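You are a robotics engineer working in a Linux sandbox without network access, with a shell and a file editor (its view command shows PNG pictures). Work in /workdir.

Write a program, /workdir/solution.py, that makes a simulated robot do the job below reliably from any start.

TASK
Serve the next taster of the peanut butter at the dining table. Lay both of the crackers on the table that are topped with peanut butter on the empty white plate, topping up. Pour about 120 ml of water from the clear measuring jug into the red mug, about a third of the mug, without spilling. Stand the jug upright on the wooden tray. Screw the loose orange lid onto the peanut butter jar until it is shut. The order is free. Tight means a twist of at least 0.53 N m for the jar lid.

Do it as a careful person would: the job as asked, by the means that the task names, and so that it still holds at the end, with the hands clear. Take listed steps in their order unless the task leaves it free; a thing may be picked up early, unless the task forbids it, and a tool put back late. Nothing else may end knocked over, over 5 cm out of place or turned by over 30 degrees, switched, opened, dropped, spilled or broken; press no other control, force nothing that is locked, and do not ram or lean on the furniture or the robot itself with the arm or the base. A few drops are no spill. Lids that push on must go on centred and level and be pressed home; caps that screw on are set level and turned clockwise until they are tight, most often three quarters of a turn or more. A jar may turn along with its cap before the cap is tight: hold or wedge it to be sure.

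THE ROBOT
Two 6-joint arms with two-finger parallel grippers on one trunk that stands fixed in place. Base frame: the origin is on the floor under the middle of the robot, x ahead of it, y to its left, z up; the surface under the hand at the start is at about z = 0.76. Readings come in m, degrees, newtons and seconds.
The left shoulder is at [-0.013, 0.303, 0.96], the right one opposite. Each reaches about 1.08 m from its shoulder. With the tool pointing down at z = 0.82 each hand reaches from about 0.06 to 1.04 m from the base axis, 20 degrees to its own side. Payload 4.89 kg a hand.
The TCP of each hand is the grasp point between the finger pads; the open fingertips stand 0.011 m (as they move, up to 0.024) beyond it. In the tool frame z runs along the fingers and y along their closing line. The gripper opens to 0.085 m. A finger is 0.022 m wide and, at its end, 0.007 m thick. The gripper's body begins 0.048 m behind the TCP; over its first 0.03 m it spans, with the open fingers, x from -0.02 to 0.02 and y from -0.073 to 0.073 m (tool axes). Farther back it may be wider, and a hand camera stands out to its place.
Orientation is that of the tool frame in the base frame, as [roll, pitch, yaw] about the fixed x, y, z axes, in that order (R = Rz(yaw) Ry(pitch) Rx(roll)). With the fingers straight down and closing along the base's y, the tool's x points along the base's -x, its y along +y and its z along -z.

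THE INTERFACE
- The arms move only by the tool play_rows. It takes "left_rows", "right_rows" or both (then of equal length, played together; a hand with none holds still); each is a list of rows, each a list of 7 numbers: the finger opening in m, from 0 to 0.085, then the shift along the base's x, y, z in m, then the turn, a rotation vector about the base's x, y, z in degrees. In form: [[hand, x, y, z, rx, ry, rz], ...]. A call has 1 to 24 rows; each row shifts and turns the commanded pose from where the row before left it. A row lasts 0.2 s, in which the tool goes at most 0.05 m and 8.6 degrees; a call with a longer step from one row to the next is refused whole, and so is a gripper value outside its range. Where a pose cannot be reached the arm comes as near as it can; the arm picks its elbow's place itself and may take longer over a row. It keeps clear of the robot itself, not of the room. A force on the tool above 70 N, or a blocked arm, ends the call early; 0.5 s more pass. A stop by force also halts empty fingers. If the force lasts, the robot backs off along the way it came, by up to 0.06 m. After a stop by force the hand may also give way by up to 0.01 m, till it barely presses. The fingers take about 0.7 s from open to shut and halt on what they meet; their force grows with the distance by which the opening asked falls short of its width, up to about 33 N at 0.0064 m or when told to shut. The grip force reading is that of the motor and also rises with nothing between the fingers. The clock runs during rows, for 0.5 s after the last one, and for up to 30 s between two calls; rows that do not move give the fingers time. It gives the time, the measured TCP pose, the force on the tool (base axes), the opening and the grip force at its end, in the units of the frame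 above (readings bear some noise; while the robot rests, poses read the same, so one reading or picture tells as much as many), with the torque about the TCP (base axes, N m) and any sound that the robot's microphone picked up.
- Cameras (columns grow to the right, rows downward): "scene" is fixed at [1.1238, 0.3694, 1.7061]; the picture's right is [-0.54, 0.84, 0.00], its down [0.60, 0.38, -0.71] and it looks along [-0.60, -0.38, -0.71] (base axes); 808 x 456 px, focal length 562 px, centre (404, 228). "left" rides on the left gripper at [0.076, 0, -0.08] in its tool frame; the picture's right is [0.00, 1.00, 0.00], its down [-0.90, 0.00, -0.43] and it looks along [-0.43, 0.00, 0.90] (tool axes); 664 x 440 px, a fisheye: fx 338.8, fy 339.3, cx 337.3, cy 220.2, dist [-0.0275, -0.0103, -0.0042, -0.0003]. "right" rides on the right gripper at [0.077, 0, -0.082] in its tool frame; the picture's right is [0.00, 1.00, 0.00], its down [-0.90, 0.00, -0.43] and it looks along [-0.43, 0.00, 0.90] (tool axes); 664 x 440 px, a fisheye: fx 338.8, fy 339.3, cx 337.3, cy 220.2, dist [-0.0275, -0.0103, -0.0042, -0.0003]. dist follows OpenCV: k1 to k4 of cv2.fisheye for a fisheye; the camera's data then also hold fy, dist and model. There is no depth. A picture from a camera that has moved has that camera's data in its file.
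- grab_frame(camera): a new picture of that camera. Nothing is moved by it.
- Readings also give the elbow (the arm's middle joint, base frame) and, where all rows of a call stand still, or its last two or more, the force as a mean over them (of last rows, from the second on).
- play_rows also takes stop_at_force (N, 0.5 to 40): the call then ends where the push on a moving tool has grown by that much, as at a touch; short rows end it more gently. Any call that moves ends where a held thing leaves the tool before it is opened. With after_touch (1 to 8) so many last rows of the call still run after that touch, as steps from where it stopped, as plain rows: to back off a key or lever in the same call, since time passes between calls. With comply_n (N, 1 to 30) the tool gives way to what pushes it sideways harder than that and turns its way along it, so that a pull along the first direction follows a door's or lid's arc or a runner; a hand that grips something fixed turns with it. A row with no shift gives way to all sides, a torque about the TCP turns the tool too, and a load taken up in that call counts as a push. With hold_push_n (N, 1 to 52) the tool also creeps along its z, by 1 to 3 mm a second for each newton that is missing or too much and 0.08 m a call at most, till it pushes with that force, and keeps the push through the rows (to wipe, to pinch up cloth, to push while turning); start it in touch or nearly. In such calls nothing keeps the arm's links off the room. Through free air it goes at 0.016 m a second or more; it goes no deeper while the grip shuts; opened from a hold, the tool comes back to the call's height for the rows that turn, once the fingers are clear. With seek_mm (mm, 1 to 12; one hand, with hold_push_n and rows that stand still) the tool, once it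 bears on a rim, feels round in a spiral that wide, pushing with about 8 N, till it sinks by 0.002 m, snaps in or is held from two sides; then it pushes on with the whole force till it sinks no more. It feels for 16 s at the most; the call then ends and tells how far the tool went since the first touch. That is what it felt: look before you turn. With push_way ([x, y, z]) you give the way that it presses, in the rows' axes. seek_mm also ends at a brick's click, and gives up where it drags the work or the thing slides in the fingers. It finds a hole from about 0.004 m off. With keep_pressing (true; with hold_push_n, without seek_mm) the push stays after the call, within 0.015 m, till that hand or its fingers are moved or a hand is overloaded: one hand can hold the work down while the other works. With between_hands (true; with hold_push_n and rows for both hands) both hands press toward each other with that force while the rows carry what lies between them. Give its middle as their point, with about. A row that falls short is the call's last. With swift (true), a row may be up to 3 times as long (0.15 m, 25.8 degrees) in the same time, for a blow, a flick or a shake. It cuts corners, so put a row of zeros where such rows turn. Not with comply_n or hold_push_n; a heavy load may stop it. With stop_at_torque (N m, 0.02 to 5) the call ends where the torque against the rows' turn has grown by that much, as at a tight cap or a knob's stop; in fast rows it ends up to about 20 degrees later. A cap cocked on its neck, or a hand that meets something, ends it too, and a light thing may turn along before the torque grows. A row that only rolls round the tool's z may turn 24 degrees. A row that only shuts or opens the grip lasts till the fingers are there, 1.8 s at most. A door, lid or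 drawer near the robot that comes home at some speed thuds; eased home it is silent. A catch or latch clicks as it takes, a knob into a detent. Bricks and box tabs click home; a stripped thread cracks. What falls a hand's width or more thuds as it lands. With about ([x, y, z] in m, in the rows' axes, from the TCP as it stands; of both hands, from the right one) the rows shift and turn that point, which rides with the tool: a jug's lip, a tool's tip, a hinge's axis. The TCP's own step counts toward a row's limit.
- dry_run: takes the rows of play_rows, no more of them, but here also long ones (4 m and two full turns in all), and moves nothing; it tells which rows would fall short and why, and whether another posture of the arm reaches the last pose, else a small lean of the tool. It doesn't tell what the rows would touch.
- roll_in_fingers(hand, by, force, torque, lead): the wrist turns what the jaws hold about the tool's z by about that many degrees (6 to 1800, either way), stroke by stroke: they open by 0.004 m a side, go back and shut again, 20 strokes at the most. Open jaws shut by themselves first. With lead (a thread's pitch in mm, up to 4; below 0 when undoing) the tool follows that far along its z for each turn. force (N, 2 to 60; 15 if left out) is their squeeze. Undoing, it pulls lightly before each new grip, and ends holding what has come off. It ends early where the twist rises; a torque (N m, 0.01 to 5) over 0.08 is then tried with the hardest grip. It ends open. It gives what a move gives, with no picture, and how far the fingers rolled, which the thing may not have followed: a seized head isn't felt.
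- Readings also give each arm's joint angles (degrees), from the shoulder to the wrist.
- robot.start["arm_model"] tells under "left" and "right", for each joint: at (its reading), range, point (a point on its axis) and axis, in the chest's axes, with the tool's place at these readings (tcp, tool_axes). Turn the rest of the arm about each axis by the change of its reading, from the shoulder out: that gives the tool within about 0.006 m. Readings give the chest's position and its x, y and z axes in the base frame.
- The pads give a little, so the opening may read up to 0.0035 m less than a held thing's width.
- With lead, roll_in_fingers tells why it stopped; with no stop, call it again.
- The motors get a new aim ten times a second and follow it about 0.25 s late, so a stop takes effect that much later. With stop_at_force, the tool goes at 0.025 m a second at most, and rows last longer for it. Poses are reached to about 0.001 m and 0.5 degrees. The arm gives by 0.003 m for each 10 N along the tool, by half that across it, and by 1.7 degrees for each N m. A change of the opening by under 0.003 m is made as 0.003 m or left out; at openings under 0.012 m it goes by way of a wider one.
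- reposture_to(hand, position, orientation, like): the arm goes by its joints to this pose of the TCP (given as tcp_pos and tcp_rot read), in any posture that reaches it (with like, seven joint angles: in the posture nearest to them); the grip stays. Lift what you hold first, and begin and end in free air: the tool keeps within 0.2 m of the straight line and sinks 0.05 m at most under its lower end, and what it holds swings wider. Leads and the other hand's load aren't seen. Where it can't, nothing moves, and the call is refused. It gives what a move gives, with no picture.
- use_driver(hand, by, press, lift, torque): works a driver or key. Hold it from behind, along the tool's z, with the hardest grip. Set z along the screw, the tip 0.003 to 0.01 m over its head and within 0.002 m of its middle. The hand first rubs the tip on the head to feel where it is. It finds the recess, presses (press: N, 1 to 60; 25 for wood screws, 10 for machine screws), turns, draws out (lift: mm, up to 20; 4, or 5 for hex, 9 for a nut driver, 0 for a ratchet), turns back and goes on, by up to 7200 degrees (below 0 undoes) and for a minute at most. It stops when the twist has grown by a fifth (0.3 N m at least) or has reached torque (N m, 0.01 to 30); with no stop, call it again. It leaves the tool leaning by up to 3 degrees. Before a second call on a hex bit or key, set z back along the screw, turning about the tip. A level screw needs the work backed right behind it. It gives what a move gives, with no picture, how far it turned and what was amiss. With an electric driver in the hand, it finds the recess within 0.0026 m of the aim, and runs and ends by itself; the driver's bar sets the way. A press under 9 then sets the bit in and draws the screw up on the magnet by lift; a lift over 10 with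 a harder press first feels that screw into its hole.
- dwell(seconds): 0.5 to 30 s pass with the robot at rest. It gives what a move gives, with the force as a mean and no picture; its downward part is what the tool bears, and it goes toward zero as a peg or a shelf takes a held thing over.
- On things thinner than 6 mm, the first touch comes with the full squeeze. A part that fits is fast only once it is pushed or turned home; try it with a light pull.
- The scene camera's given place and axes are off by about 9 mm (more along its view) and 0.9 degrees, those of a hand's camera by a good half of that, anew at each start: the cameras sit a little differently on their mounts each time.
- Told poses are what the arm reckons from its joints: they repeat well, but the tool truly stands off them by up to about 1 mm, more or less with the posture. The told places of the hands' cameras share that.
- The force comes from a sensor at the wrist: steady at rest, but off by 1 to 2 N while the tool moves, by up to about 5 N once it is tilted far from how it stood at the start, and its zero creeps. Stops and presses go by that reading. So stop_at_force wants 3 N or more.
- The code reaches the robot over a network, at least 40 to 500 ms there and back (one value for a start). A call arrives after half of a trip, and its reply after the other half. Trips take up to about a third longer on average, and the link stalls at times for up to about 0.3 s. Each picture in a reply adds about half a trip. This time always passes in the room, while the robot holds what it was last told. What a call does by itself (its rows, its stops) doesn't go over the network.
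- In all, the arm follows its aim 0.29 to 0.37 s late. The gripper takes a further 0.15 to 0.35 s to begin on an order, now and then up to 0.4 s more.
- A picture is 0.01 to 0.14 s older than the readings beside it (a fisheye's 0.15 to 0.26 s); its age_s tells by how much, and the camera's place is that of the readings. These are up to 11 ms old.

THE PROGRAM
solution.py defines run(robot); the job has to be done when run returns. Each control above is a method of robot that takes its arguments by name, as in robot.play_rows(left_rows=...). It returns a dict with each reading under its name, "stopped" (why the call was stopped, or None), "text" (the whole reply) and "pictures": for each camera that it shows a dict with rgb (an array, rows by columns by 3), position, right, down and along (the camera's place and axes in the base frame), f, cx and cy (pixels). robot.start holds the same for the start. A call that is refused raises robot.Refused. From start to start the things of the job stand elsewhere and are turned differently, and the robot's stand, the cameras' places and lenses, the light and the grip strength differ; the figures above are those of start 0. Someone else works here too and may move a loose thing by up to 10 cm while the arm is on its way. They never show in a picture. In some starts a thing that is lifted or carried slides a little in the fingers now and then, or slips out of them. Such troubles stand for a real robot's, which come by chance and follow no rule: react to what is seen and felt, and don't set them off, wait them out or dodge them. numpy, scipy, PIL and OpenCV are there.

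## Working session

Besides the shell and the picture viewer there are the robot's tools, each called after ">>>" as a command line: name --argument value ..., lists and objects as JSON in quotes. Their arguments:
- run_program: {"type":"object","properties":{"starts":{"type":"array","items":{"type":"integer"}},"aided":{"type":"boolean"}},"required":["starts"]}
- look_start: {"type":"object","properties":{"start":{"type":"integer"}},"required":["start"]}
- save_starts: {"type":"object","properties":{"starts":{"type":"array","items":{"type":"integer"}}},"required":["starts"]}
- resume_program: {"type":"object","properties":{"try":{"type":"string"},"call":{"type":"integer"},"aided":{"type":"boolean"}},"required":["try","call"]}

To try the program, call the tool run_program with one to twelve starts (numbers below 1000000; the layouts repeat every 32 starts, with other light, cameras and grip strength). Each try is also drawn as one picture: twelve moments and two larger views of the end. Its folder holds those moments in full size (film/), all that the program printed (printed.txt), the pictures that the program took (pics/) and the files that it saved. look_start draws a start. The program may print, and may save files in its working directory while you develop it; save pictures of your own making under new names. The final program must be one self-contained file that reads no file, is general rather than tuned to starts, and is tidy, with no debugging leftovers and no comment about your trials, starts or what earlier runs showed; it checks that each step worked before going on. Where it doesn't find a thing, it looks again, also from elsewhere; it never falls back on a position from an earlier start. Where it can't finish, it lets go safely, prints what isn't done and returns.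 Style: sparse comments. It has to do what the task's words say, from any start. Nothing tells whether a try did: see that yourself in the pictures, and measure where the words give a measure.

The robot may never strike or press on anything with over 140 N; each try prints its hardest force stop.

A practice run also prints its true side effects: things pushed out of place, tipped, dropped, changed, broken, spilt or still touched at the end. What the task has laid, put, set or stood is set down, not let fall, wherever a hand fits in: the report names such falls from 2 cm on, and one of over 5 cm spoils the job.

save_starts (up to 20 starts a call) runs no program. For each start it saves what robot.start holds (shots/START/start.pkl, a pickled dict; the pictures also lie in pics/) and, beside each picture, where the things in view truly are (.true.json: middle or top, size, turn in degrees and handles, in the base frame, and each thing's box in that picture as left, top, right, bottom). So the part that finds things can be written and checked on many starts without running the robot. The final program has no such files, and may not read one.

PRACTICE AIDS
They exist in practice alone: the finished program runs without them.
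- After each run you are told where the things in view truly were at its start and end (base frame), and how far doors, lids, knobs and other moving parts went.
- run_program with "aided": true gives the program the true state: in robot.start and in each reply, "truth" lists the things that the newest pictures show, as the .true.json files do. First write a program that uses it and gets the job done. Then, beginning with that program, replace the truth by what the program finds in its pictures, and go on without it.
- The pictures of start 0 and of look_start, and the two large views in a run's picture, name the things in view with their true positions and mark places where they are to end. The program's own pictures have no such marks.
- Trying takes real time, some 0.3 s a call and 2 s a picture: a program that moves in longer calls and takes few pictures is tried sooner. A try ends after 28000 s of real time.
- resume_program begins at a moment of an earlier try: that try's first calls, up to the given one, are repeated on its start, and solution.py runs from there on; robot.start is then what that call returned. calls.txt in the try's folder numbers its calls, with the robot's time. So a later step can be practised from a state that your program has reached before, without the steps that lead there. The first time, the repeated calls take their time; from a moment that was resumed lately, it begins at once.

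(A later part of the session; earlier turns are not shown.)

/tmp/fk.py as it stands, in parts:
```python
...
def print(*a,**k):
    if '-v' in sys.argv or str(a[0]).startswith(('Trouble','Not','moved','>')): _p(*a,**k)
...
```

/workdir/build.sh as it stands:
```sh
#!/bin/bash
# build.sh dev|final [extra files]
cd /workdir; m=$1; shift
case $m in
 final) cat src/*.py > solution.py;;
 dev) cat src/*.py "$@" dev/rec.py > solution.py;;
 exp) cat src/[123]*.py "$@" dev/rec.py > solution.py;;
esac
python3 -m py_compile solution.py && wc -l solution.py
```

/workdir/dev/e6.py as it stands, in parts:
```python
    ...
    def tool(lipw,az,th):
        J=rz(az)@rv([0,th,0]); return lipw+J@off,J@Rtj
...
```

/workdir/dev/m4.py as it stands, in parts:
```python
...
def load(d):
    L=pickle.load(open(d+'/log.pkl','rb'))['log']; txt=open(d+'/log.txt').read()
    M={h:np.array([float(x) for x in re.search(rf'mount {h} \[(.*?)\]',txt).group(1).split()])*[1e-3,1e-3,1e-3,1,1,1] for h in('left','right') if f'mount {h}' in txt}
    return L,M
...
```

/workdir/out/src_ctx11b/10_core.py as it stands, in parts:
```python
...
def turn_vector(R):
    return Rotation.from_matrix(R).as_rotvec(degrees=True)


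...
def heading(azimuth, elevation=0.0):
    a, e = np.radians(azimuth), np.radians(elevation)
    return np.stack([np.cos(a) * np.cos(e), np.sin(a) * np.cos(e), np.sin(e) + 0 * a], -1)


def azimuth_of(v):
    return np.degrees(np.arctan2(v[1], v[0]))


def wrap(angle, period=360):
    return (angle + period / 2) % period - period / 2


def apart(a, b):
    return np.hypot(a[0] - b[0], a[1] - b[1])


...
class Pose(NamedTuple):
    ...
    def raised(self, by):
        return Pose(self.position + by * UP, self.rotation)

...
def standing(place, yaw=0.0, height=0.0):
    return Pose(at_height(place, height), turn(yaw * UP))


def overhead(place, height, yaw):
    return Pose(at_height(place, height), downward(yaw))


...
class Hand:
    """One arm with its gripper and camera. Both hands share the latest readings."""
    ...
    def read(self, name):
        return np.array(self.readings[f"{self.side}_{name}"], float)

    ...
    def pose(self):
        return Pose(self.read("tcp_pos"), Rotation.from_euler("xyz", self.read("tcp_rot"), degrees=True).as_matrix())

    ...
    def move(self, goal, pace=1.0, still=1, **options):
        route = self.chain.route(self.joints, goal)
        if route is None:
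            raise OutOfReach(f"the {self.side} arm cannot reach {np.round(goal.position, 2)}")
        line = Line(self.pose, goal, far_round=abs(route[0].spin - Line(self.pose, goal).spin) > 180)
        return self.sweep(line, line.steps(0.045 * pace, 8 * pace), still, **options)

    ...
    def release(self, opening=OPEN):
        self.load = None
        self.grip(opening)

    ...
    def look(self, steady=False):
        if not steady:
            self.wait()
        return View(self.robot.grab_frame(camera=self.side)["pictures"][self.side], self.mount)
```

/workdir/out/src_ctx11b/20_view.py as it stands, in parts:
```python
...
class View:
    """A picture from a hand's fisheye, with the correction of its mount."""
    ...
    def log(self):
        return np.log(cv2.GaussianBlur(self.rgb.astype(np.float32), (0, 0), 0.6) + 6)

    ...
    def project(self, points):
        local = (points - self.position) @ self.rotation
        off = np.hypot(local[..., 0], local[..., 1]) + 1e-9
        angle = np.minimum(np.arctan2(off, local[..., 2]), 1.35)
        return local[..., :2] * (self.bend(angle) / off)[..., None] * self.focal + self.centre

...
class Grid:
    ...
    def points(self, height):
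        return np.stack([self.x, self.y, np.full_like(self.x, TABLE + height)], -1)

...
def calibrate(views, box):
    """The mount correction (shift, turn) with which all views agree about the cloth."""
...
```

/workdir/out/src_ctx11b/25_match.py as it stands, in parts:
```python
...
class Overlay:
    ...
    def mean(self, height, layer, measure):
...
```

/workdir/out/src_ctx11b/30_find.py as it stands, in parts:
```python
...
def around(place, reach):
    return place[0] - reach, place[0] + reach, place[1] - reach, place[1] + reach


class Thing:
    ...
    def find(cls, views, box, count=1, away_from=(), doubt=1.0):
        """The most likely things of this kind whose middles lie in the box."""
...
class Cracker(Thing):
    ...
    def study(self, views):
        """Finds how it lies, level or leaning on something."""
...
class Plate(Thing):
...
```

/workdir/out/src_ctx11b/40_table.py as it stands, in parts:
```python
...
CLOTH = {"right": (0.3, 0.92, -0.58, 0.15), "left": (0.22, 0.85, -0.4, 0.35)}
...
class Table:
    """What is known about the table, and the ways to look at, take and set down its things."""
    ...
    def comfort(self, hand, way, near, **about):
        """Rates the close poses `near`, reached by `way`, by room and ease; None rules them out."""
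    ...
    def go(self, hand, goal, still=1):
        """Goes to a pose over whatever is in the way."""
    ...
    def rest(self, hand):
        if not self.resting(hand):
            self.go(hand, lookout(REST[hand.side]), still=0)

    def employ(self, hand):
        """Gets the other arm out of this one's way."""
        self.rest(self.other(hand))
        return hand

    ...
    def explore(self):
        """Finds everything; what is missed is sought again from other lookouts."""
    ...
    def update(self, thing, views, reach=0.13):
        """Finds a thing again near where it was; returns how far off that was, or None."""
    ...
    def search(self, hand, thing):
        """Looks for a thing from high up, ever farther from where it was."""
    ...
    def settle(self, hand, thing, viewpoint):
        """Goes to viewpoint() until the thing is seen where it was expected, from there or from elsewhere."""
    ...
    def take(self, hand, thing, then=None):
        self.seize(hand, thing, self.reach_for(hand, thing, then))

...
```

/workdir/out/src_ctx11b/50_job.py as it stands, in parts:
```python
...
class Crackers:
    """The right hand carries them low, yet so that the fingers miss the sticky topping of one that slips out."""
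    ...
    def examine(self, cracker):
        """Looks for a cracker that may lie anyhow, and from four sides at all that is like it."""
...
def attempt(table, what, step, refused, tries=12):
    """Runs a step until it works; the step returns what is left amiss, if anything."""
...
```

View /workdir/out/a.png

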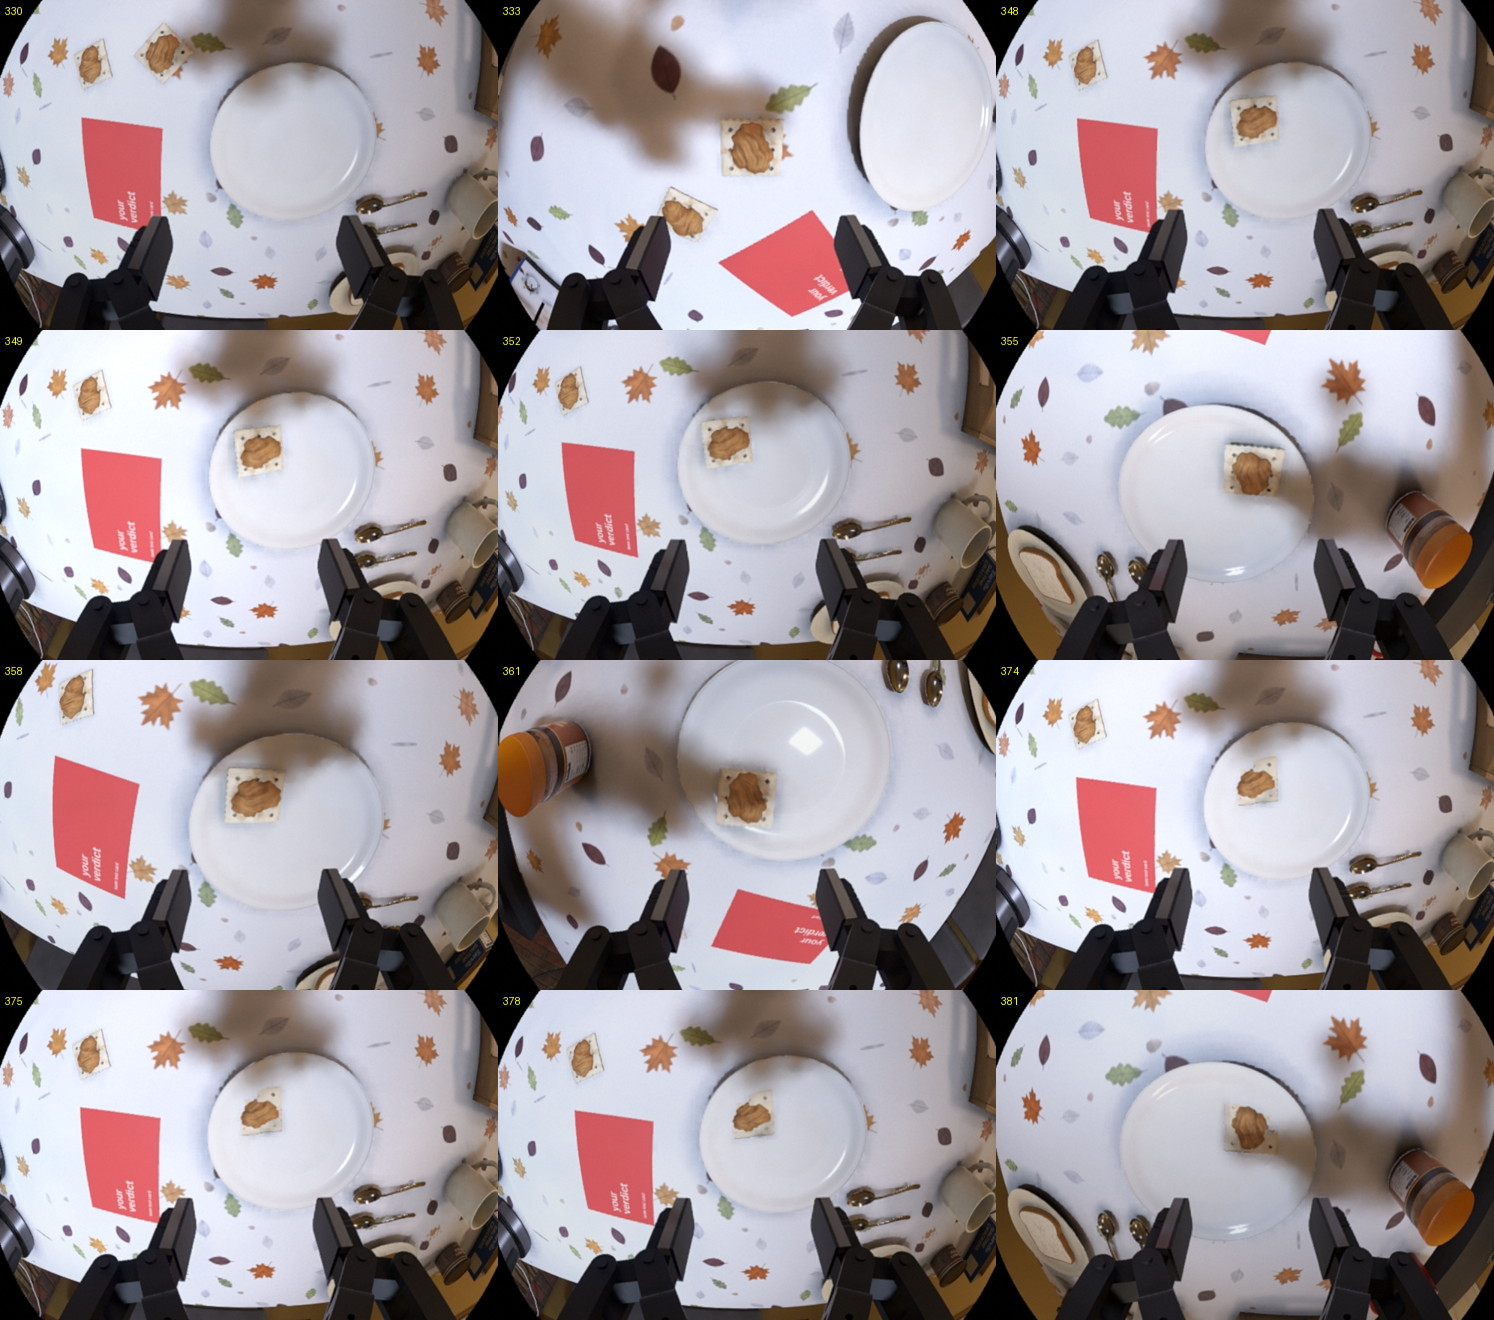

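```bash
cd /workdir && ls dev | tr '\n' ' '; echo; cat runs/037_start82818/pics/352_right.json; ls runs/037_start82818/pics | grep png | head -30 | tr '\n' ' '; cat dev/t1.py
```

```text
all.sh c1.py c2.py c3.py c4.py c5.py c6.py c7.py c8.py c9.py collect.py data.py dead.py e1.py e10.py e11.py e12.py e13.py e2.py e3.py e4.py e5.py e6.py e7.py e8.py e9.py ed.py fake.py fake2.py fake3.py j1.py j2.py j3.py j4.py j5.py j6.py j7.py j8.py k1.py k2.py k3.py k4.py k5.py k6.py k7.py k8.py k9.py kin.py l1.py l10.py l11.py l2.py l3.py l4.py l5.py l6.py l7.py l8.py l9.py lib0.py lib1.py low.py m1.py m2.py m3.py m4.py m5.py map.py mont.py ms.py mv.py mv2.py mv3.py n1.py p1.py p2.py rec.py s1.py show.py st1.py st2.py t1.py t2.py tab.py tr.py vis0.py w1.py w2.py w3.py x1.py 
{"position": [0.5236, -0.148, 1.041], "right": [-0.0026, 1.0, -0.0001], "down": [0.9012, 0.0024, 0.4333], "along": [0.4333, 0.001, -0.9012], "f": 338.8, "cx": 337.3, "cy": 220.2, "fy": 339.3, "dist": [-0.0275, -0.0103, -0.0042, -0.0003], "model": "fisheye", "age_s": 0.23}000_left.png 000_right.png 000_scene.png 005_right.png 008_right.png 012_right.png 016_right.png 019_right.png 023_right.png 028_left.png 032_left.png 036_left.png 041_left.png 045_left.png 048_left.png 052_left.png 056_left.png 059_left.png 063_left.png 067_left.png 071_left.png 076_right.png 087_left.png 095_left.png 098_left.png 099_right.png 103_left.png 104_right.png 107_left.png 108_right.png # t1.py run a b name : truth of a thing through calls a..b
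import sys,pickle,numpy as np
L=pickle.load(open(f'runs/{sys.argv[1]}/log.pkl','rb'))['log']; a,b=int(sys.argv[2]),int(sys.argv[3]); nm=sys.argv[4]; side=sys.argv[5] if len(sys.argv)>5 else 'right'
for e in L:
    if a<=e['n']<=b:
        s=e['state']; T=[(t['centre'],t['yaw'],t.get('tilt')) for t in e['truth'] or [] if t['name']==nm]
        if e['call']!='dwell': print(e['n'],e['call'][:4],'/'.join(e['stack'][-4:-1] if e['call']!='grab_frame' else e['stack'][-3:]),np.round(s[side+'_tcp_pos'],3),np.round(s[side+'_tcp_rot']).astype(int),s[side+'_grip_width'],s[side+'_grasp_force'],(s.get('stopped') or '')[:25] if e['call']!='grab_frame' else '',T if T else '')
```

```bash
cd /workdir && cat > dev/off.py <<'E'
# helpers: load the pictures of an unaided run
import sys, json, glob, numpy as np
from PIL import Image
sys.path.insert(0,'/workdir')
ns={}
exec(''.join(open(f).read() for f in sorted(glob.glob('/workdir/src/*.py'))),ns)
globals().update(ns)
def pic(run,name):
    p=json.load(open(f'runs/{run}/pics/{name}.json')); p['rgb']=np.array(Image.open(f'runs/{run}/pics/{name}.png').convert('RGB')); return p
def names(run,side): return sorted(f.split('/')[-1][:-4] for f in glob.glob(f'runs/{run}/pics/*_{side}.png'))
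def mount(run,side):
    V=[View(pic(run,n),np.zeros(6)) for n in names(run,side)[1:7]]
    return calibrate(V,CLOTH[side])
np.set_printoptions(precision=4,suppress=True,linewidth=170)
E
cat > dev/o1.py <<'E'
exec(open('dev/off.py').read())
run='037_start82818'
m=mount(run,'right'); print(m*[1e3,1e3,1e3,1,1,1])
V=lambda *ns:[View(pic(run,f'{n}_right'),m) for n in ns]
pl=Plate.find(V(348),around((.62,-.13),.1))[0]; print(pl.position)
for seen in Cracker.find(V(349),around((.58,-.17),.1),2,[(.506,-.384)],.4):
    print(seen.position,seen.rating)
    seen.study(V(352,355,358,361)); print(seen.pose.position,seen.tilt,turn_vector(seen.ground.rotation),seen.yaw,seen.rating,apart(seen.position,pl.position))
    print(seen.pose.rotation)
    print(np.array([[a*.0265,b*.0265,0] for a in(1,-1) for b in (1,-1)])@seen.pose.rotation.T+seen.pose.position)
E
python3 dev/o1.py
```

```text
[-2.4292 -3.7234 -3.7214 -0.544   0.8409  0.0983]
[ 0.6197 -0.1301  0.76  ]
[ 0.5905 -0.1714  0.76  ] 0.5623291730880737
[ 0.5872 -0.1722  0.7699] 13.493887453460081 [-13.4831  -0.5403   0.    ] 95.01902581745017 0.7443959578108886 0.05311714956196736
[[-0.0864 -0.9962 -0.0093]
 [ 0.9686 -0.0862  0.2332]
 [-0.2331  0.0111  0.9724]]
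[[ 0.5585 -0.1488  0.764 ]
 [ 0.6113 -0.1442  0.7634]
 [ 0.5631 -0.2001  0.7763]
 [ 0.6159 -0.1955  0.7757]]
```

```bash
cd /workdir && cat > dev/o2.py <<'E'
import glob,re,sys,numpy as np
for f in sorted(glob.glob('runs/0[23]*/log.txt')):
    L=open(f).read().split('\n'); pl=None
    for i,l in enumerate(L):
        m=re.search(r'(?:update|seek) plate \[\s*(\S+)\s+(\S+)\s*\]',l)
        if m: pl=np.array([float(m[1]),float(m[2])])
        m=re.search(r'study \S+ \[\s*(\S+)\s+(\S+)\s+(\S+)\s*\] tilt (\d+) yaw (\d+) rating (\S+)',l)
        if m and pl is not None and float(m[6])>.27:
            p=np.array([float(m[k]) for k in(1,2,3)]); d=np.hypot(*(p[:2]-pl)); az=np.degrees(np.arctan2(*(p[:2]-pl)[::-1]))
            nxt=[x[12:70] for x in L[i+1:i+8] if re.search('took|Trouble',x)][:1]
            if d<.14: print(f.split('/')[1],l[:4],f'd {d*1e3:.0f} h {(p[2]-.76)*1e3:.0f} tilt {m[4]} rel {(int(m[5])-az+45)%90-45:.0f}',nxt)
E
python3 dev/o2.py; grep -ln "slope\|rim" dev/*.py | tr '\n' ' '
```

```text
024_start1   66 d 9 h 5 tilt 0 rel -28 ['took cracker right yaw 58 lean 1 w 0.0532 h 0.035']
024_start1   93 d 125 h 9 tilt 24 rel 13 ['took cracker right yaw -10 lean 24 w 0.0532 h 0.0336']
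024_start1  120 d 68 h 13 tilt 16 rel 11 ['Trouble: the cracker is not squarely between the fingers']
024_start1  142 d 68 h 13 tilt 16 rel 11 ['Trouble: the cracker is not squarely between the fingers']
024_start1  164 d 68 h 14 tilt 16 rel 14 ['Trouble: the cracker is not squarely between the fingers']
024_start10   70 d 10 h 5 tilt 2 rel 19 ['took cracker right yaw -60 lean 2 w 0.0529 h 0.0359']
024_start10   97 d 66 h 12 tilt 13 rel 43 ['took cracker right yaw -144 lean 13 w 0.0533 h 0.0423']
024_start10  126 d 119 h 11 tilt 21 rel 42 ['took cracker right yaw -12 lean 13 w 0.0533 h 0.0397']
024_start10  151 d 80 h 13 tilt 17 rel -8 ['took cracker right yaw 97 lean 17 w 0.0529 h 0.0436']
024_start10  175 d 82 h 14 tilt 19 rel -0 ['Trouble: the cracker is not squarely between the fingers']
024_start10  196 d 82 h 14 tilt 18 rel 0 ['Trouble: the cracker is not squarely between the fingers']
024_start10  217 d 82 h 15 tilt 19 rel 1 ['Trouble: the cracker is not squarely between the fingers']
024_start5   70 d 72 h 12 tilt 16 rel 7 ['took cracker right yaw -113 lean 16 w 0.0528 h 0.0425']
024_start5   98 d 123 h 9 tilt 23 rel -13 ['took cracker right yaw 7 lean 13 w 0.0528 h 0.0334']
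024_start5  126 d 125 h 8 tilt 21 rel -10 ['took cracker right yaw -169 lean 1 w 0.0532 h 0.0356']
024_start5  151 d 134 h -2 tilt 3 rel -17 ['took cracker right yaw 125 lean 10 w 0.0528 h 0.0316']
024_start5  174 d 81 h 15 tilt 17 rel 28 ['took cracker right yaw 104 lean 17 w 0.0532 h 0.0446']
024_start5  202 d 94 h 18 tilt 2 rel -32 ['took cracker right yaw -33 lean 2 w 0.0532 h 0.0434']
024_start5  229 d 10 h 4 tilt 1 rel 29 ['took cracker right yaw -62 lean 1 w 0.0528 h 0.0356']
024_start5  256 d 65 h 13 tilt 13 rel 34 ['took cracker right yaw -17 lean 13 w 0.0532 h 0.0402']
024_start5  285 d 111 h 12 tilt 21 rel -40 ['took cracker right yaw -83 lean 16 w 0.0532 h 0.0377']
025_start1   70 d 80 h 15 tilt 12 rel -37 ['took cracker right yaw -74 lean 12 w 0.0532 h 0.0444']
025_start1   94 d 63 h 12 tilt 13 rel -36 ['took cracker right yaw -149 lean 12 w 0.0532 h 0.0409']
025_start1  118 d 73 h 14 tilt 15 rel 37 ['took cracker right yaw 127 lean 15 w 0.0528 h 0.0422']
025_start1  142 d 111 h 12 tilt 29 rel 30 ['took cracker right yaw 77 lean 20 w 0.0528 h 0.0384']
025_start1  165 d 74 h 15 tilt 15 rel 42 ['took cracker right yaw 77 lean 15 w 0.0532 h 0.043']
025_start1  193 d 79 h 15 tilt 14 rel -32 ['took cracker right yaw -88 lean 14 w 0.0528 h 0.0447']
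025_start1  221 d 95 h 19 tilt 1 rel 39 ['took cracker right yaw -79 lean 1 w 0.0528 h 0.0443']
025_start5   70 d 78 h 14 tilt 17 rel -24 ['Trouble: the cracker is not squarely between the fingers']
025_start5   96 d 77 h 14 tilt 17 rel -23 ['took cracker right yaw -150 lean 17 w 0.0528 h 0.0438']
025_start5  125 d 94 h 18 tilt 2 rel -34 ['took cracker right yaw -65 lean 2 w 0.0532 h 0.0437']
025_start5  152 d 111 h 13 tilt 24 rel 41 ['took cracker right yaw -136 lean 17 w 0.0532 h 0.0388']
025_start5  181 d 59 h 11 tilt 15 rel 31 ['took cracker right yaw -126 lean 15 w 0.0532 h 0.0414']
025_start5  209 d 64 h 11 tilt 10 rel -38 ['Trouble: the cracker is not squarely between the fingers']
025_start5  235 d 63 h 12 tilt 12 rel -39 ['took cracker right yaw -6 lean 12 w 0.0532 h 0.0404']
025_start5  264 d 76 h 13 tilt 14 rel 37 ['took cracker right yaw -83 lean 14 w 0.0532 h 0.0433']
025_start5  292 d 78 h 14 tilt 15 rel 34 ['took cracker right yaw -147 lean 16 w 0.0528 h 0.0436']
025_start5  321 d 95 h 18 tilt 1 rel -36 ['took cracker right yaw -54 lean 1 w 0.0528 h 0.0432']
025_start5  349 d 73 h 13 tilt 14 rel -34 ['took cracker right yaw -24 lean 14 w 0.0532 h 0.0423']
026_start3  336 d 31 h 5 tilt 1 rel 28 ['took jar right yaw 120 lean 0 w 0.072 h 0.1084']
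029_start22  462 d 19 h 4 tilt 1 rel 34 ['took cracker right yaw 106 lean 10 w 0.0532 h 0.03']
029_start22  503 d 51 h 8 tilt 8 rel -1 ['took jar right yaw 180 lean 0 w 0.0724 h 0.1083']
033_start100000  361 d 56 h 10 tilt 13 rel 26 ['took cracker right yaw -100 lean 13 w 0.0532 h 0.0383']
035_start11030  312 d 37 h 4 tilt 4 rel 2 ['took cracker right yaw 106 lean 10 w 0.0531 h 0.0304']
035_start12024  351 d 130 h -0 tilt 5 rel -16 ['took cracker right yaw -108 lean 10 w 0.0532 h 0.0298']
035_start12024  382 d 46 h 8 tilt 8 rel -18 ['took cracker right yaw 129 lean 0 w 0.0532 h 0.0283']
035_start3022  407 d 27 h 5 tilt 2 rel -12 ['took cracker right yaw 140 lean 20 w 0.0526 h 0.0308']
035_start6001  315 d 26 h 5 tilt 4 rel -2 ['took cracker right yaw 175 lean 0 w 0.0532 h 0.0286']
dev/c6.py dev/j1.py dev/m2.py dev/m3.py dev/w2.py 
```

```bash
cd /workdir && cat dev/w2.py; tail -45 runs/025_start5/solution.py | head -5; grep -n "def run" -A40 runs/025_start5/solution.py | sed -n 20,75p
```

```text
_tip=Water.tip
def tip(self,tilt):
    _tip(self,tilt)
    self.hand.wait(); self.hand.robot._tag='pair'; self.eye.look(steady=True); self.hand.look(steady=True); self.hand.robot._tag=''
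Water.tip=tip
_sd=Table.set_down
def set_down(self,hand,pose,rim=0.0):
    if rim:
        hand.wait(); hand.robot._tag='pair'; self.left.look(steady=True); hand.look(steady=True); hand.robot._tag=''
    _sd(self,hand,pose,rim)
Table.set_down=set_down
def run(robot):
    table = Table(robot)
    table.explore()
    attempt(table,'water',Water(table).do,robot.Refused)
            fr=_sys._getframe(1); st=[]
            while fr and fr.f_code.co_name!='run': st.append(fr.f_code.co_name); fr=fr.f_back
            e=dict(call=name,n=s.n,stack=st[::-1],truth=r.get('truth'),opt={a:b for a,b in k.items() if 'rows' not in a},tag=getattr(s,'_tag',''))
            if name=='grab_frame':
                p=dict(r['pictures'][k['camera']]); p['png']=cv2.imencode('.png',p.pop('rgb'))[1]; e['pic']=p
1797-    crackers = Crackers(table); hand = table.employ(table.right); plate = crackers.plate
1798-    rng = np.random.default_rng(int(plate.position[0] * 1e4))
1799-    cracker = min(crackers.crackers, key=lambda c: apart(c.position, plate.position))
1800-    radii = list(rng.permutation([.066, .075, .08, .085, .09, .095, .1]))
1801-    def step():
1802-        if not cracker.rating: crackers.examine(cracker)
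1803-        table.take(hand, cracker)
1804-        if not radii: return table.set_down(hand, crackers.choose_place(cracker, hand.grasp))
1805-        for _ in range(200):
1806-            az = rng.uniform(120, 290); pose = standing(plate.position + radii[-1] * heading(az), cracker.yaw + wrap(az + 45 + rng.uniform(-12, 12) - cracker.yaw, 90), .028)
1807-            c = table.comfort(hand, [], [(pose @ hand.grasp).raised(.1), (pose @ hand.grasp).raised(-.02)], load=hand.burden, skip=[plate])
1808-            if c and c > 25 and apart(pose.position, hand.chain.points[0]) < .82: break
1809-        table.go(hand, pose @ hand.grasp)
1810-        hand.release(.064); hand.move(hand.pose.raised(.1), still=0)
1811-        print('served dropped at', radii.pop())
1812-        cracker.position = cracker.position + .04 * heading(rng.uniform(0, 360))
1813-    for k in range(8):
1814-        if amiss := attempt(table, step, robot.Refused, 3):
1815-            print('Not done', amiss); break
1816-    table.rest(hand)
1817-
1818-
1819-# ---- dev recorder
1820-import pickle as _pk, sys as _sys, traceback as _tb
1821-_LOG=[]; TRUTH=[]
1822-class _Rec:
1823-    def __init__(s,robot): s._r=robot; s.start=robot.start; s.Refused=robot.Refused; s.last=robot.start; s.n=0; s._t(robot.start)
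1824-    now=[]
1825-    def _t(s,r):
1826-        for t in r.get('truth') or []:
1827-            if 'centre' not in t: continue
1828-            same=[o for o in TRUTH if o['name']==t['name']]
1829-            if t['name'] in('mug','topped cracker','peanut butter dollop','teaspoon'): same=[o for o in same if apart(o['centre'],t['centre'])<.03]
1830-            for o in same: TRUTH.remove(o)
1831-            TRUTH.append(t)
1832-        s.now=TRUTH
--
1876:def run(robot):
1877-    np.set_printoptions(precision=4,suppress=True,linewidth=170)
1878-    _RB.append(_Rec(robot))
1879-    try: _run(_RB[0])
1880-    except Exception: _tb.print_exc(file=_sys.stdout)
1881-    finally: print('end'); _pk.dump(dict(log=_LOG,model=robot.start.get('arm_model')),open('log.pkl','wb'))
```

```bash
cd /workdir && cat > dev/o3.py <<'E'
import sys,pickle,numpy as np
L=pickle.load(open(f'runs/{sys.argv[1]}/log.pkl','rb'))['log']; a,b=int(sys.argv[2]),int(sys.argv[3])
for e in L:
    if a<=e['n']<=b and e['call']=='play_rows':
        s=e['state']
        print(e['n'],'/'.join(e['stack'][-4:-1]),np.round(s['right_tcp_pos'],4),np.round(s['right_tcp_rot']).astype(int),s['right_grip_width'],s['right_grasp_force'],s['right_force'],s['right_moment'],(s.get('stopped') or '')[:45],s.get('heard',''))
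E
python3 dev/o3.py 025_start5 210 222; echo;  python3 dev/o3.py 025_start5 71 80; echo; python3 dev/o3.py 033_start100000 362 370; sed -n '/209 /,+6p' runs/025_start5/log.txt | cut -c1-250 | head -8
```

```text
210 go/move/sweep [0.6489 0.0086 0.8903] [-174    7   -4] 0.065 0.0 [0.7, 0.0, -0.7] [0.0, 0.12, 0.04]  
211 g/seize/grip [0.649  0.0085 0.8902] [-174    7   -4] 0.0608 0.0 [0.6, 0.0, -0.8] [0.0, 0.11, 0.03]  
212 approach/move/sweep [0.6376 0.0189 0.7998] [-173    8   -4] 0.0608 0.0 [0.9, -0.1, -0.8] [0.02, 0.15, 0.04]  
213 enter/g/feel [0.637  0.0204 0.7931] [-173    8   -4] 0.0608 0.1 [0.9, -0.7, -0.3] [0.13, 0.11, 0.01] stopped in row 5 (right hand): the force on t 
214 enter/move/sweep [0.6374 0.0195 0.7948] [-174    7   -4] 0.0608 0.0 [1.0, -0.4, -0.6] [0.05, 0.14, 0.01]  
215 g/seize/grip [0.6374 0.0197 0.7955] [-174    7   -4] 0.0513 1.3 [1.0, 0.2, 1.4] [0.04, 0.12, 0.01]  
216 withdraw/release/grip [0.6373 0.0196 0.7946] [-174    7   -4] 0.0684 0.1 [0.9, 0.0, -0.6] [0.0, 0.14, 0.03]  
217 withdraw/move/sweep [0.6409 0.0161 0.8249] [-174    7   -4] 0.0684 0.1 [0.9, -0.5, -0.9] [0.06, 0.16, 0.01]  
218 withdraw/move/sweep [0.641  0.0166 0.9348] [-174    7   -4] 0.0684 0.1 [0.8, -0.2, -0.9] [0.03, 0.15, 0.02]  
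219 go/move/sweep [0.6375 0.0198 0.9468] [-177    4  -92] 0.0684 0.1 [0.7, -0.4, -0.6] [0.04, 0.11, 0.0]  
220 go/move/sweep [0.6339 0.024  0.9589] [180   0 180] 0.068 0.1 [0.7, -0.4, -0.2] [0.05, 0.09, -0.01]  

71 go/move/sweep [ 0.6368 -0.0792  0.8991] [-178   -8  -71] 0.0635 0.1 [0.0, -0.4, 0.4] [0.06, 0.0, -0.01]  
72 go/move/sweep [ 0.648  -0.0691  0.8888] [-176  -17 -152] 0.0635 0.1 [-0.3, -0.3, -0.5] [0.04, -0.04, 0.02]  
73 g/seize/grip [ 0.6481 -0.0692  0.8888] [-176  -17 -152] 0.0597 0.1 [-0.5, -0.1, -0.2] [0.02, -0.06, 0.03]  
74 approach/move/sweep [ 0.6294 -0.0856  0.8015] [-176  -17 -152] 0.0597 0.1 [-0.6, -0.2, -0.4] [0.02, -0.07, 0.04]  
75 enter/g/feel [ 0.6272 -0.0873  0.7951] [-176  -17 -152] 0.0597 0.4 [-0.3, -0.2, 0.5] [0.02, 0.01, 0.01] stopped in row 5 (right hand): the force on t 
76 enter/move/sweep [ 0.6281 -0.0878  0.7967] [-176  -16 -152] 0.0597 0.1 [-0.6, -0.5, -0.5] [0.05, -0.08, 0.0]  
77 g/seize/grip [ 0.6285 -0.0877  0.7979] [-176  -16 -152] 0.0517 1.6 [-0.6, -0.4, 2.2] [0.05, -0.02, 0.02]  
78 withdraw/release/grip [ 0.6287 -0.0877  0.7969] [-176  -16 -152] 0.0688 0.0 [-0.4, -0.3, -0.6] [0.04, -0.04, 0.0]  
79 withdraw/move/sweep [ 0.6346 -0.0829  0.8252] [-176  -16 -152] 0.0688 0.2 [-0.5, 0.0, -0.7] [-0.03, -0.06, 0.02]  
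80 withdraw/move/sweep [ 0.635  -0.0825  0.9355] [-176  -16 -152] 0.0688 0.0 [-0.2, -0.5, -0.8] [0.03, -0.01, 0.0]  

362 go/move/sweep [ 0.5901 -0.1312  0.9598] [180   0 180] 0.0683 0.0 [0.2, 0.9, -0.1] [-0.1, 0.05, 0.0]  
365 go/move/sweep [ 0.5923 -0.1     0.8884] [180 -14 -99] 0.0683 0.1 [0.7, 0.3, 0.6] [0.01, 0.1, -0.03]  
366 g/seize/grip [ 0.5923 -0.1002  0.8886] [180 -13 -99] 0.0605 0.0 [0.9, 0.0, 0.6] [0.04, 0.1, -0.05]  
367 approach/move/sweep [ 0.5897 -0.1207  0.7968] [180 -13 -99] 0.0605 0.1 [0.6, 0.1, 0.8] [0.05, 0.07, -0.03]  
368 enter/g/feel [ 0.5894 -0.1232  0.7894] [179 -13 -99] 0.0605 0.3 [0.5, 0.4, 1.4] [0.05, 0.08, -0.03] stopped in row 5 (right hand): the force on t 
369 enter/move/sweep [ 0.5883 -0.1221  0.7905] [-180  -13  -99] 0.0605 0.1 [0.8, 0.4, 0.7] [-0.01, 0.11, -0.04]  
370 g/seize/grip [ 0.5884 -0.1221  0.7905] [-180  -13  -99] 0.0532 3.1 [0.8, 0.5, 0.5] [-0.02, 0.1, -0.04]  
 209  440.9 study True [0.6348 0.0233 0.7715] tilt 10 yaw 85 rating 0.69 [([0.635, 0.023, 0.776], 85.0, 12)]
 213  452.3 feel None True h 0.0331 foot None
 215  455.8 Trouble: the cracker is not squarely between the fingers
 235  497.0 study True [0.6352 0.022  0.7717] tilt 12 yaw 85 rating 0.69 [([0.635, 0.022, 0.776], 84.0, 11)]
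 239  508.6 feel None True h 0.0313 foot None
 242  513.7 took cracker right yaw -6 lean 12 w 0.0532 h 0.0404
 247  522.8 served dropped at 0.08
```

```bash
cd /workdir && cat > dev/o1.py <<'E'
exec(open('dev/off.py').read())
run='037_start82818'
m=mount(run,'right')
V=lambda *ns:[View(pic(run,f'{n}_right'),m) for n in ns]
pl=Plate.find(V(348),around((.62,-.13),.1))[0]; print(pl.position)
for seen in Cracker.find(V(352),around((.58,-.17),.1),2,[(.506,-.384)],.4):
    print(seen.position,seen.rating)
    W=V(355,358,361)
    seen.study(W); print(seen.pose.position,seen.tilt,turn_vector(seen.ground.rotation),seen.yaw,seen.rating,apart(seen.position,pl.position))
    C=np.array([[a*.0265,b*.0265,0] for a in(1,-1) for b in (1,-1)])@seen.pose.rotation.T+seen.pose.position
    print(np.c_[C,np.linalg.norm(C[:,:2]-pl.position[:2],axis=1)])
    from PIL import ImageDraw
    im=Image.new('RGB',(1500,500))
    for i,v in enumerate(W):
        uv=v.project(seen.outline.points@seen.pose.rotation.T+seen.pose.position); c=uv.mean(0).round()
        p=Image.fromarray(v.rgb).crop((c[0]-62,c[1]-62,c[0]+63,c[1]+63)).resize((500,500),Image.BICUBIC)
        d=ImageDraw.Draw(p)
        for u in (uv-c+62.5)*4: d.ellipse([*(u-1.5),*(u+1.5)],fill=(255,0,0))
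        im.paste(p,(500*i,0))
    im.save('out/a.png')
E
python3 dev/o1.py
```

```text
[ 0.6197 -0.1301  0.76  ]
[ 0.5903 -0.1728  0.76  ] 0.5276310443878174
[ 0.5872 -0.1721  0.7699] 13.44063759730376 [-13.4077  -0.9399   0.    ] 95.14827059456374 0.7449601954412629 0.053074834957558735
[[ 0.5584 -0.1488  0.7639  0.064 ]
 [ 0.6112 -0.1441  0.7636  0.0163]
 [ 0.5631 -0.2001  0.7762  0.09  ]
 [ 0.6159 -0.1954  0.7759  0.0654]]
[ 0.5185 -0.2664  0.76  ] 0.094119131565094
[ 0.5183 -0.273   0.7683] 25.623095729178196 [  8.4004 -24.2069   0.    ] 6.564083691144205 0.2630311618199032 0.17520933830932425
[[ 0.5386 -0.2447  0.782   0.1403]
 [ 0.5458 -0.297   0.777   0.1825]
 [ 0.4908 -0.2491  0.7596  0.1754]
 [ 0.4979 -0.3014  0.7546  0.2101]]
```

View /workdir/out/a.png

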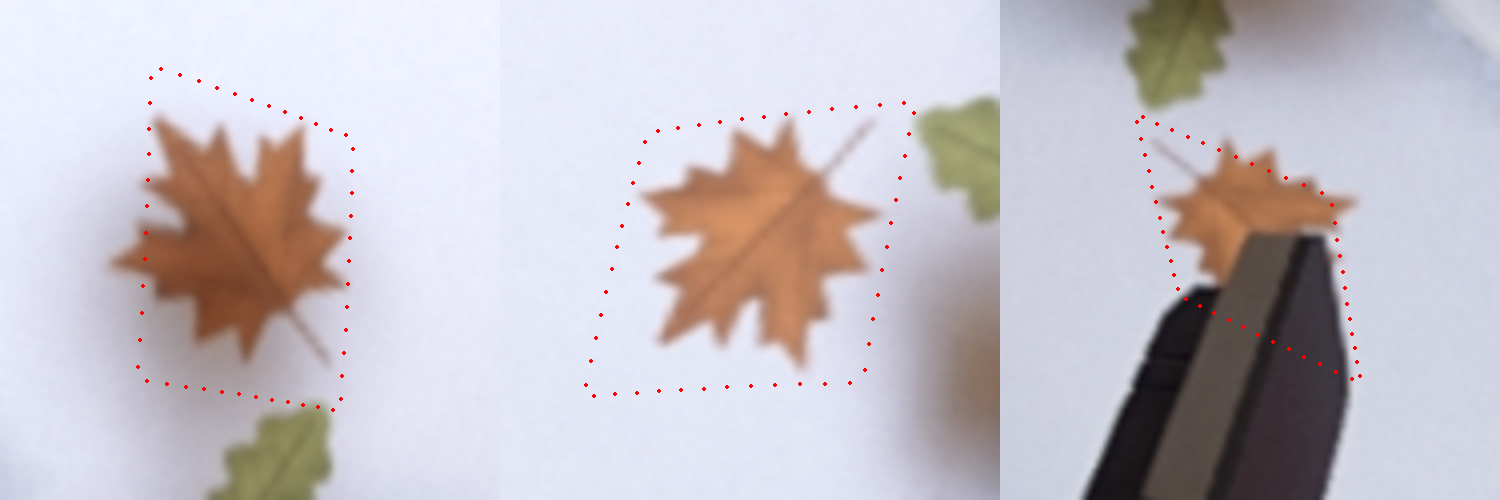

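```bash
cd /workdir && sed -i 's/2,\[(.506,-.384)\],.4):/2,[(.506,-.384)],.4)[:1]:/' dev/o1.py && python3 dev/o1.py >/dev/null
```

```text
(no output)
```

View /workdir/out/a.png

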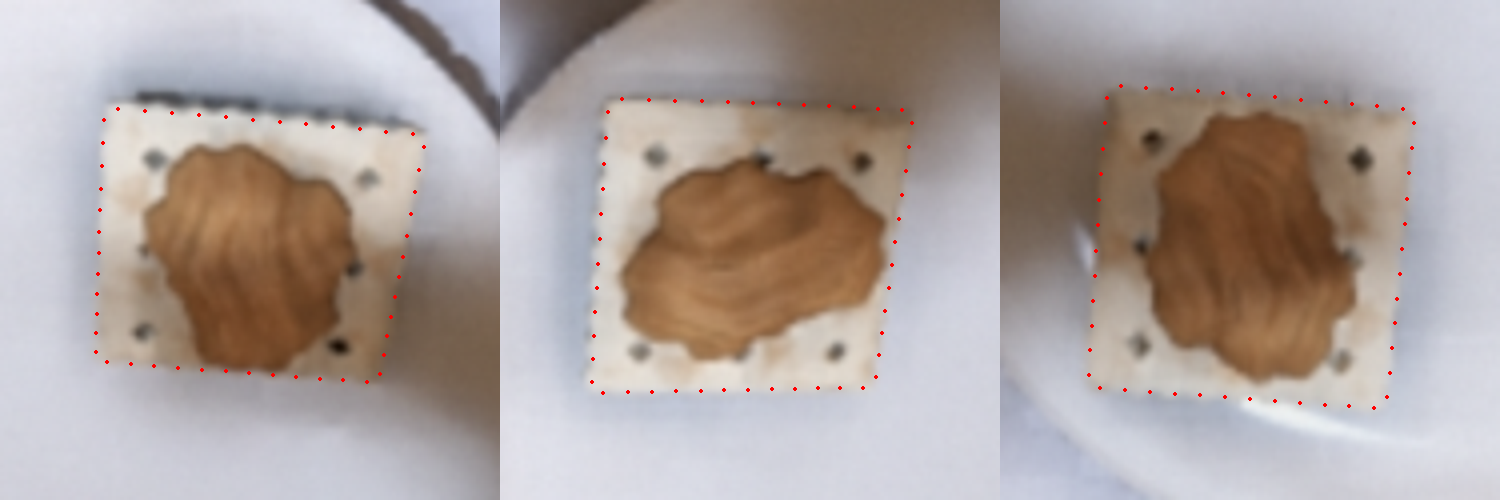

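```bash
cd /workdir && cat > dev/r1.py <<'E'

_enter=Cracker.enter
def enter(self,hand,tool):
    _enter(self,hand,tool)
    pl=_PL[0].position; n=self.pose.rotation[:,2]; az=azimuth_of(self.position-pl)
    print('enter d',round(apart(self.position,pl)*1e3),'tilt',round(self.tilt),'rel',round(wrap(self.yaw-az,90)),'closing-radial',round(wrap(azimuth_of(tool.rotation[:,1])-az,180)),
          'lean',round(np.degrees(np.arccos(-tool.rotation[:,2]@n))),'rise',round((hand.pose.position-tool.position)@n*1e3,1),'F',hand.read('force'))
    hand.look(steady=True)
Cracker.enter=enter
_grip=Hand.grip
def grip(self,opening):
    try: return _grip(self,opening)
    finally:
        if opening<.053: print('  shut',self.width,self.read('grasp_force'),self.read('force'),self.read('moment'),self.readings.get('heard'))
Hand.grip=grip
_PL=[]
def run(robot):
    table = Table(robot); table.explore()
    crackers = Crackers(table); hand = table.employ(table.right); plate = crackers.plate; _PL.append(plate)
    rng = np.random.default_rng(int(plate.position[0] * 1e6))
    table.settle(hand, plate, lambda: overhead(plate.position - [0.03, 0.05, 0], 0.2, 180))
    order = sorted(crackers.crackers, key=lambda c: apart(c.position, plate.position)); cracker = order[0]
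    def step():
        if not cracker.rating: crackers.examine(cracker)
        table.take(hand, cracker)
        for _ in range(200):
            az = rng.uniform(215, 250); r = rng.uniform(.05, .062)
            pose = standing(plate.position + r * heading(az), cracker.yaw + wrap(az + 45 + rng.uniform(-8, 8) - cracker.yaw, 90), .024)
            c = table.comfort(hand, [], [(pose @ hand.grasp).raised(.1), (pose @ hand.grasp).raised(-.015)], load=hand.burden, skip=[plate])
            if c and c > 20: break
        table.go(hand, pose @ hand.grasp)
        hand.release(.064); hand.move(hand.pose.raised(.1), still=0)
        print('dropped at', r)
    for k in range(12):
        if not attempt(table, 'x', step, robot.Refused, 3): break
    table.rest(hand)
E
./build.sh dev dev/r1.py
```

```text
2075 solution.py
```

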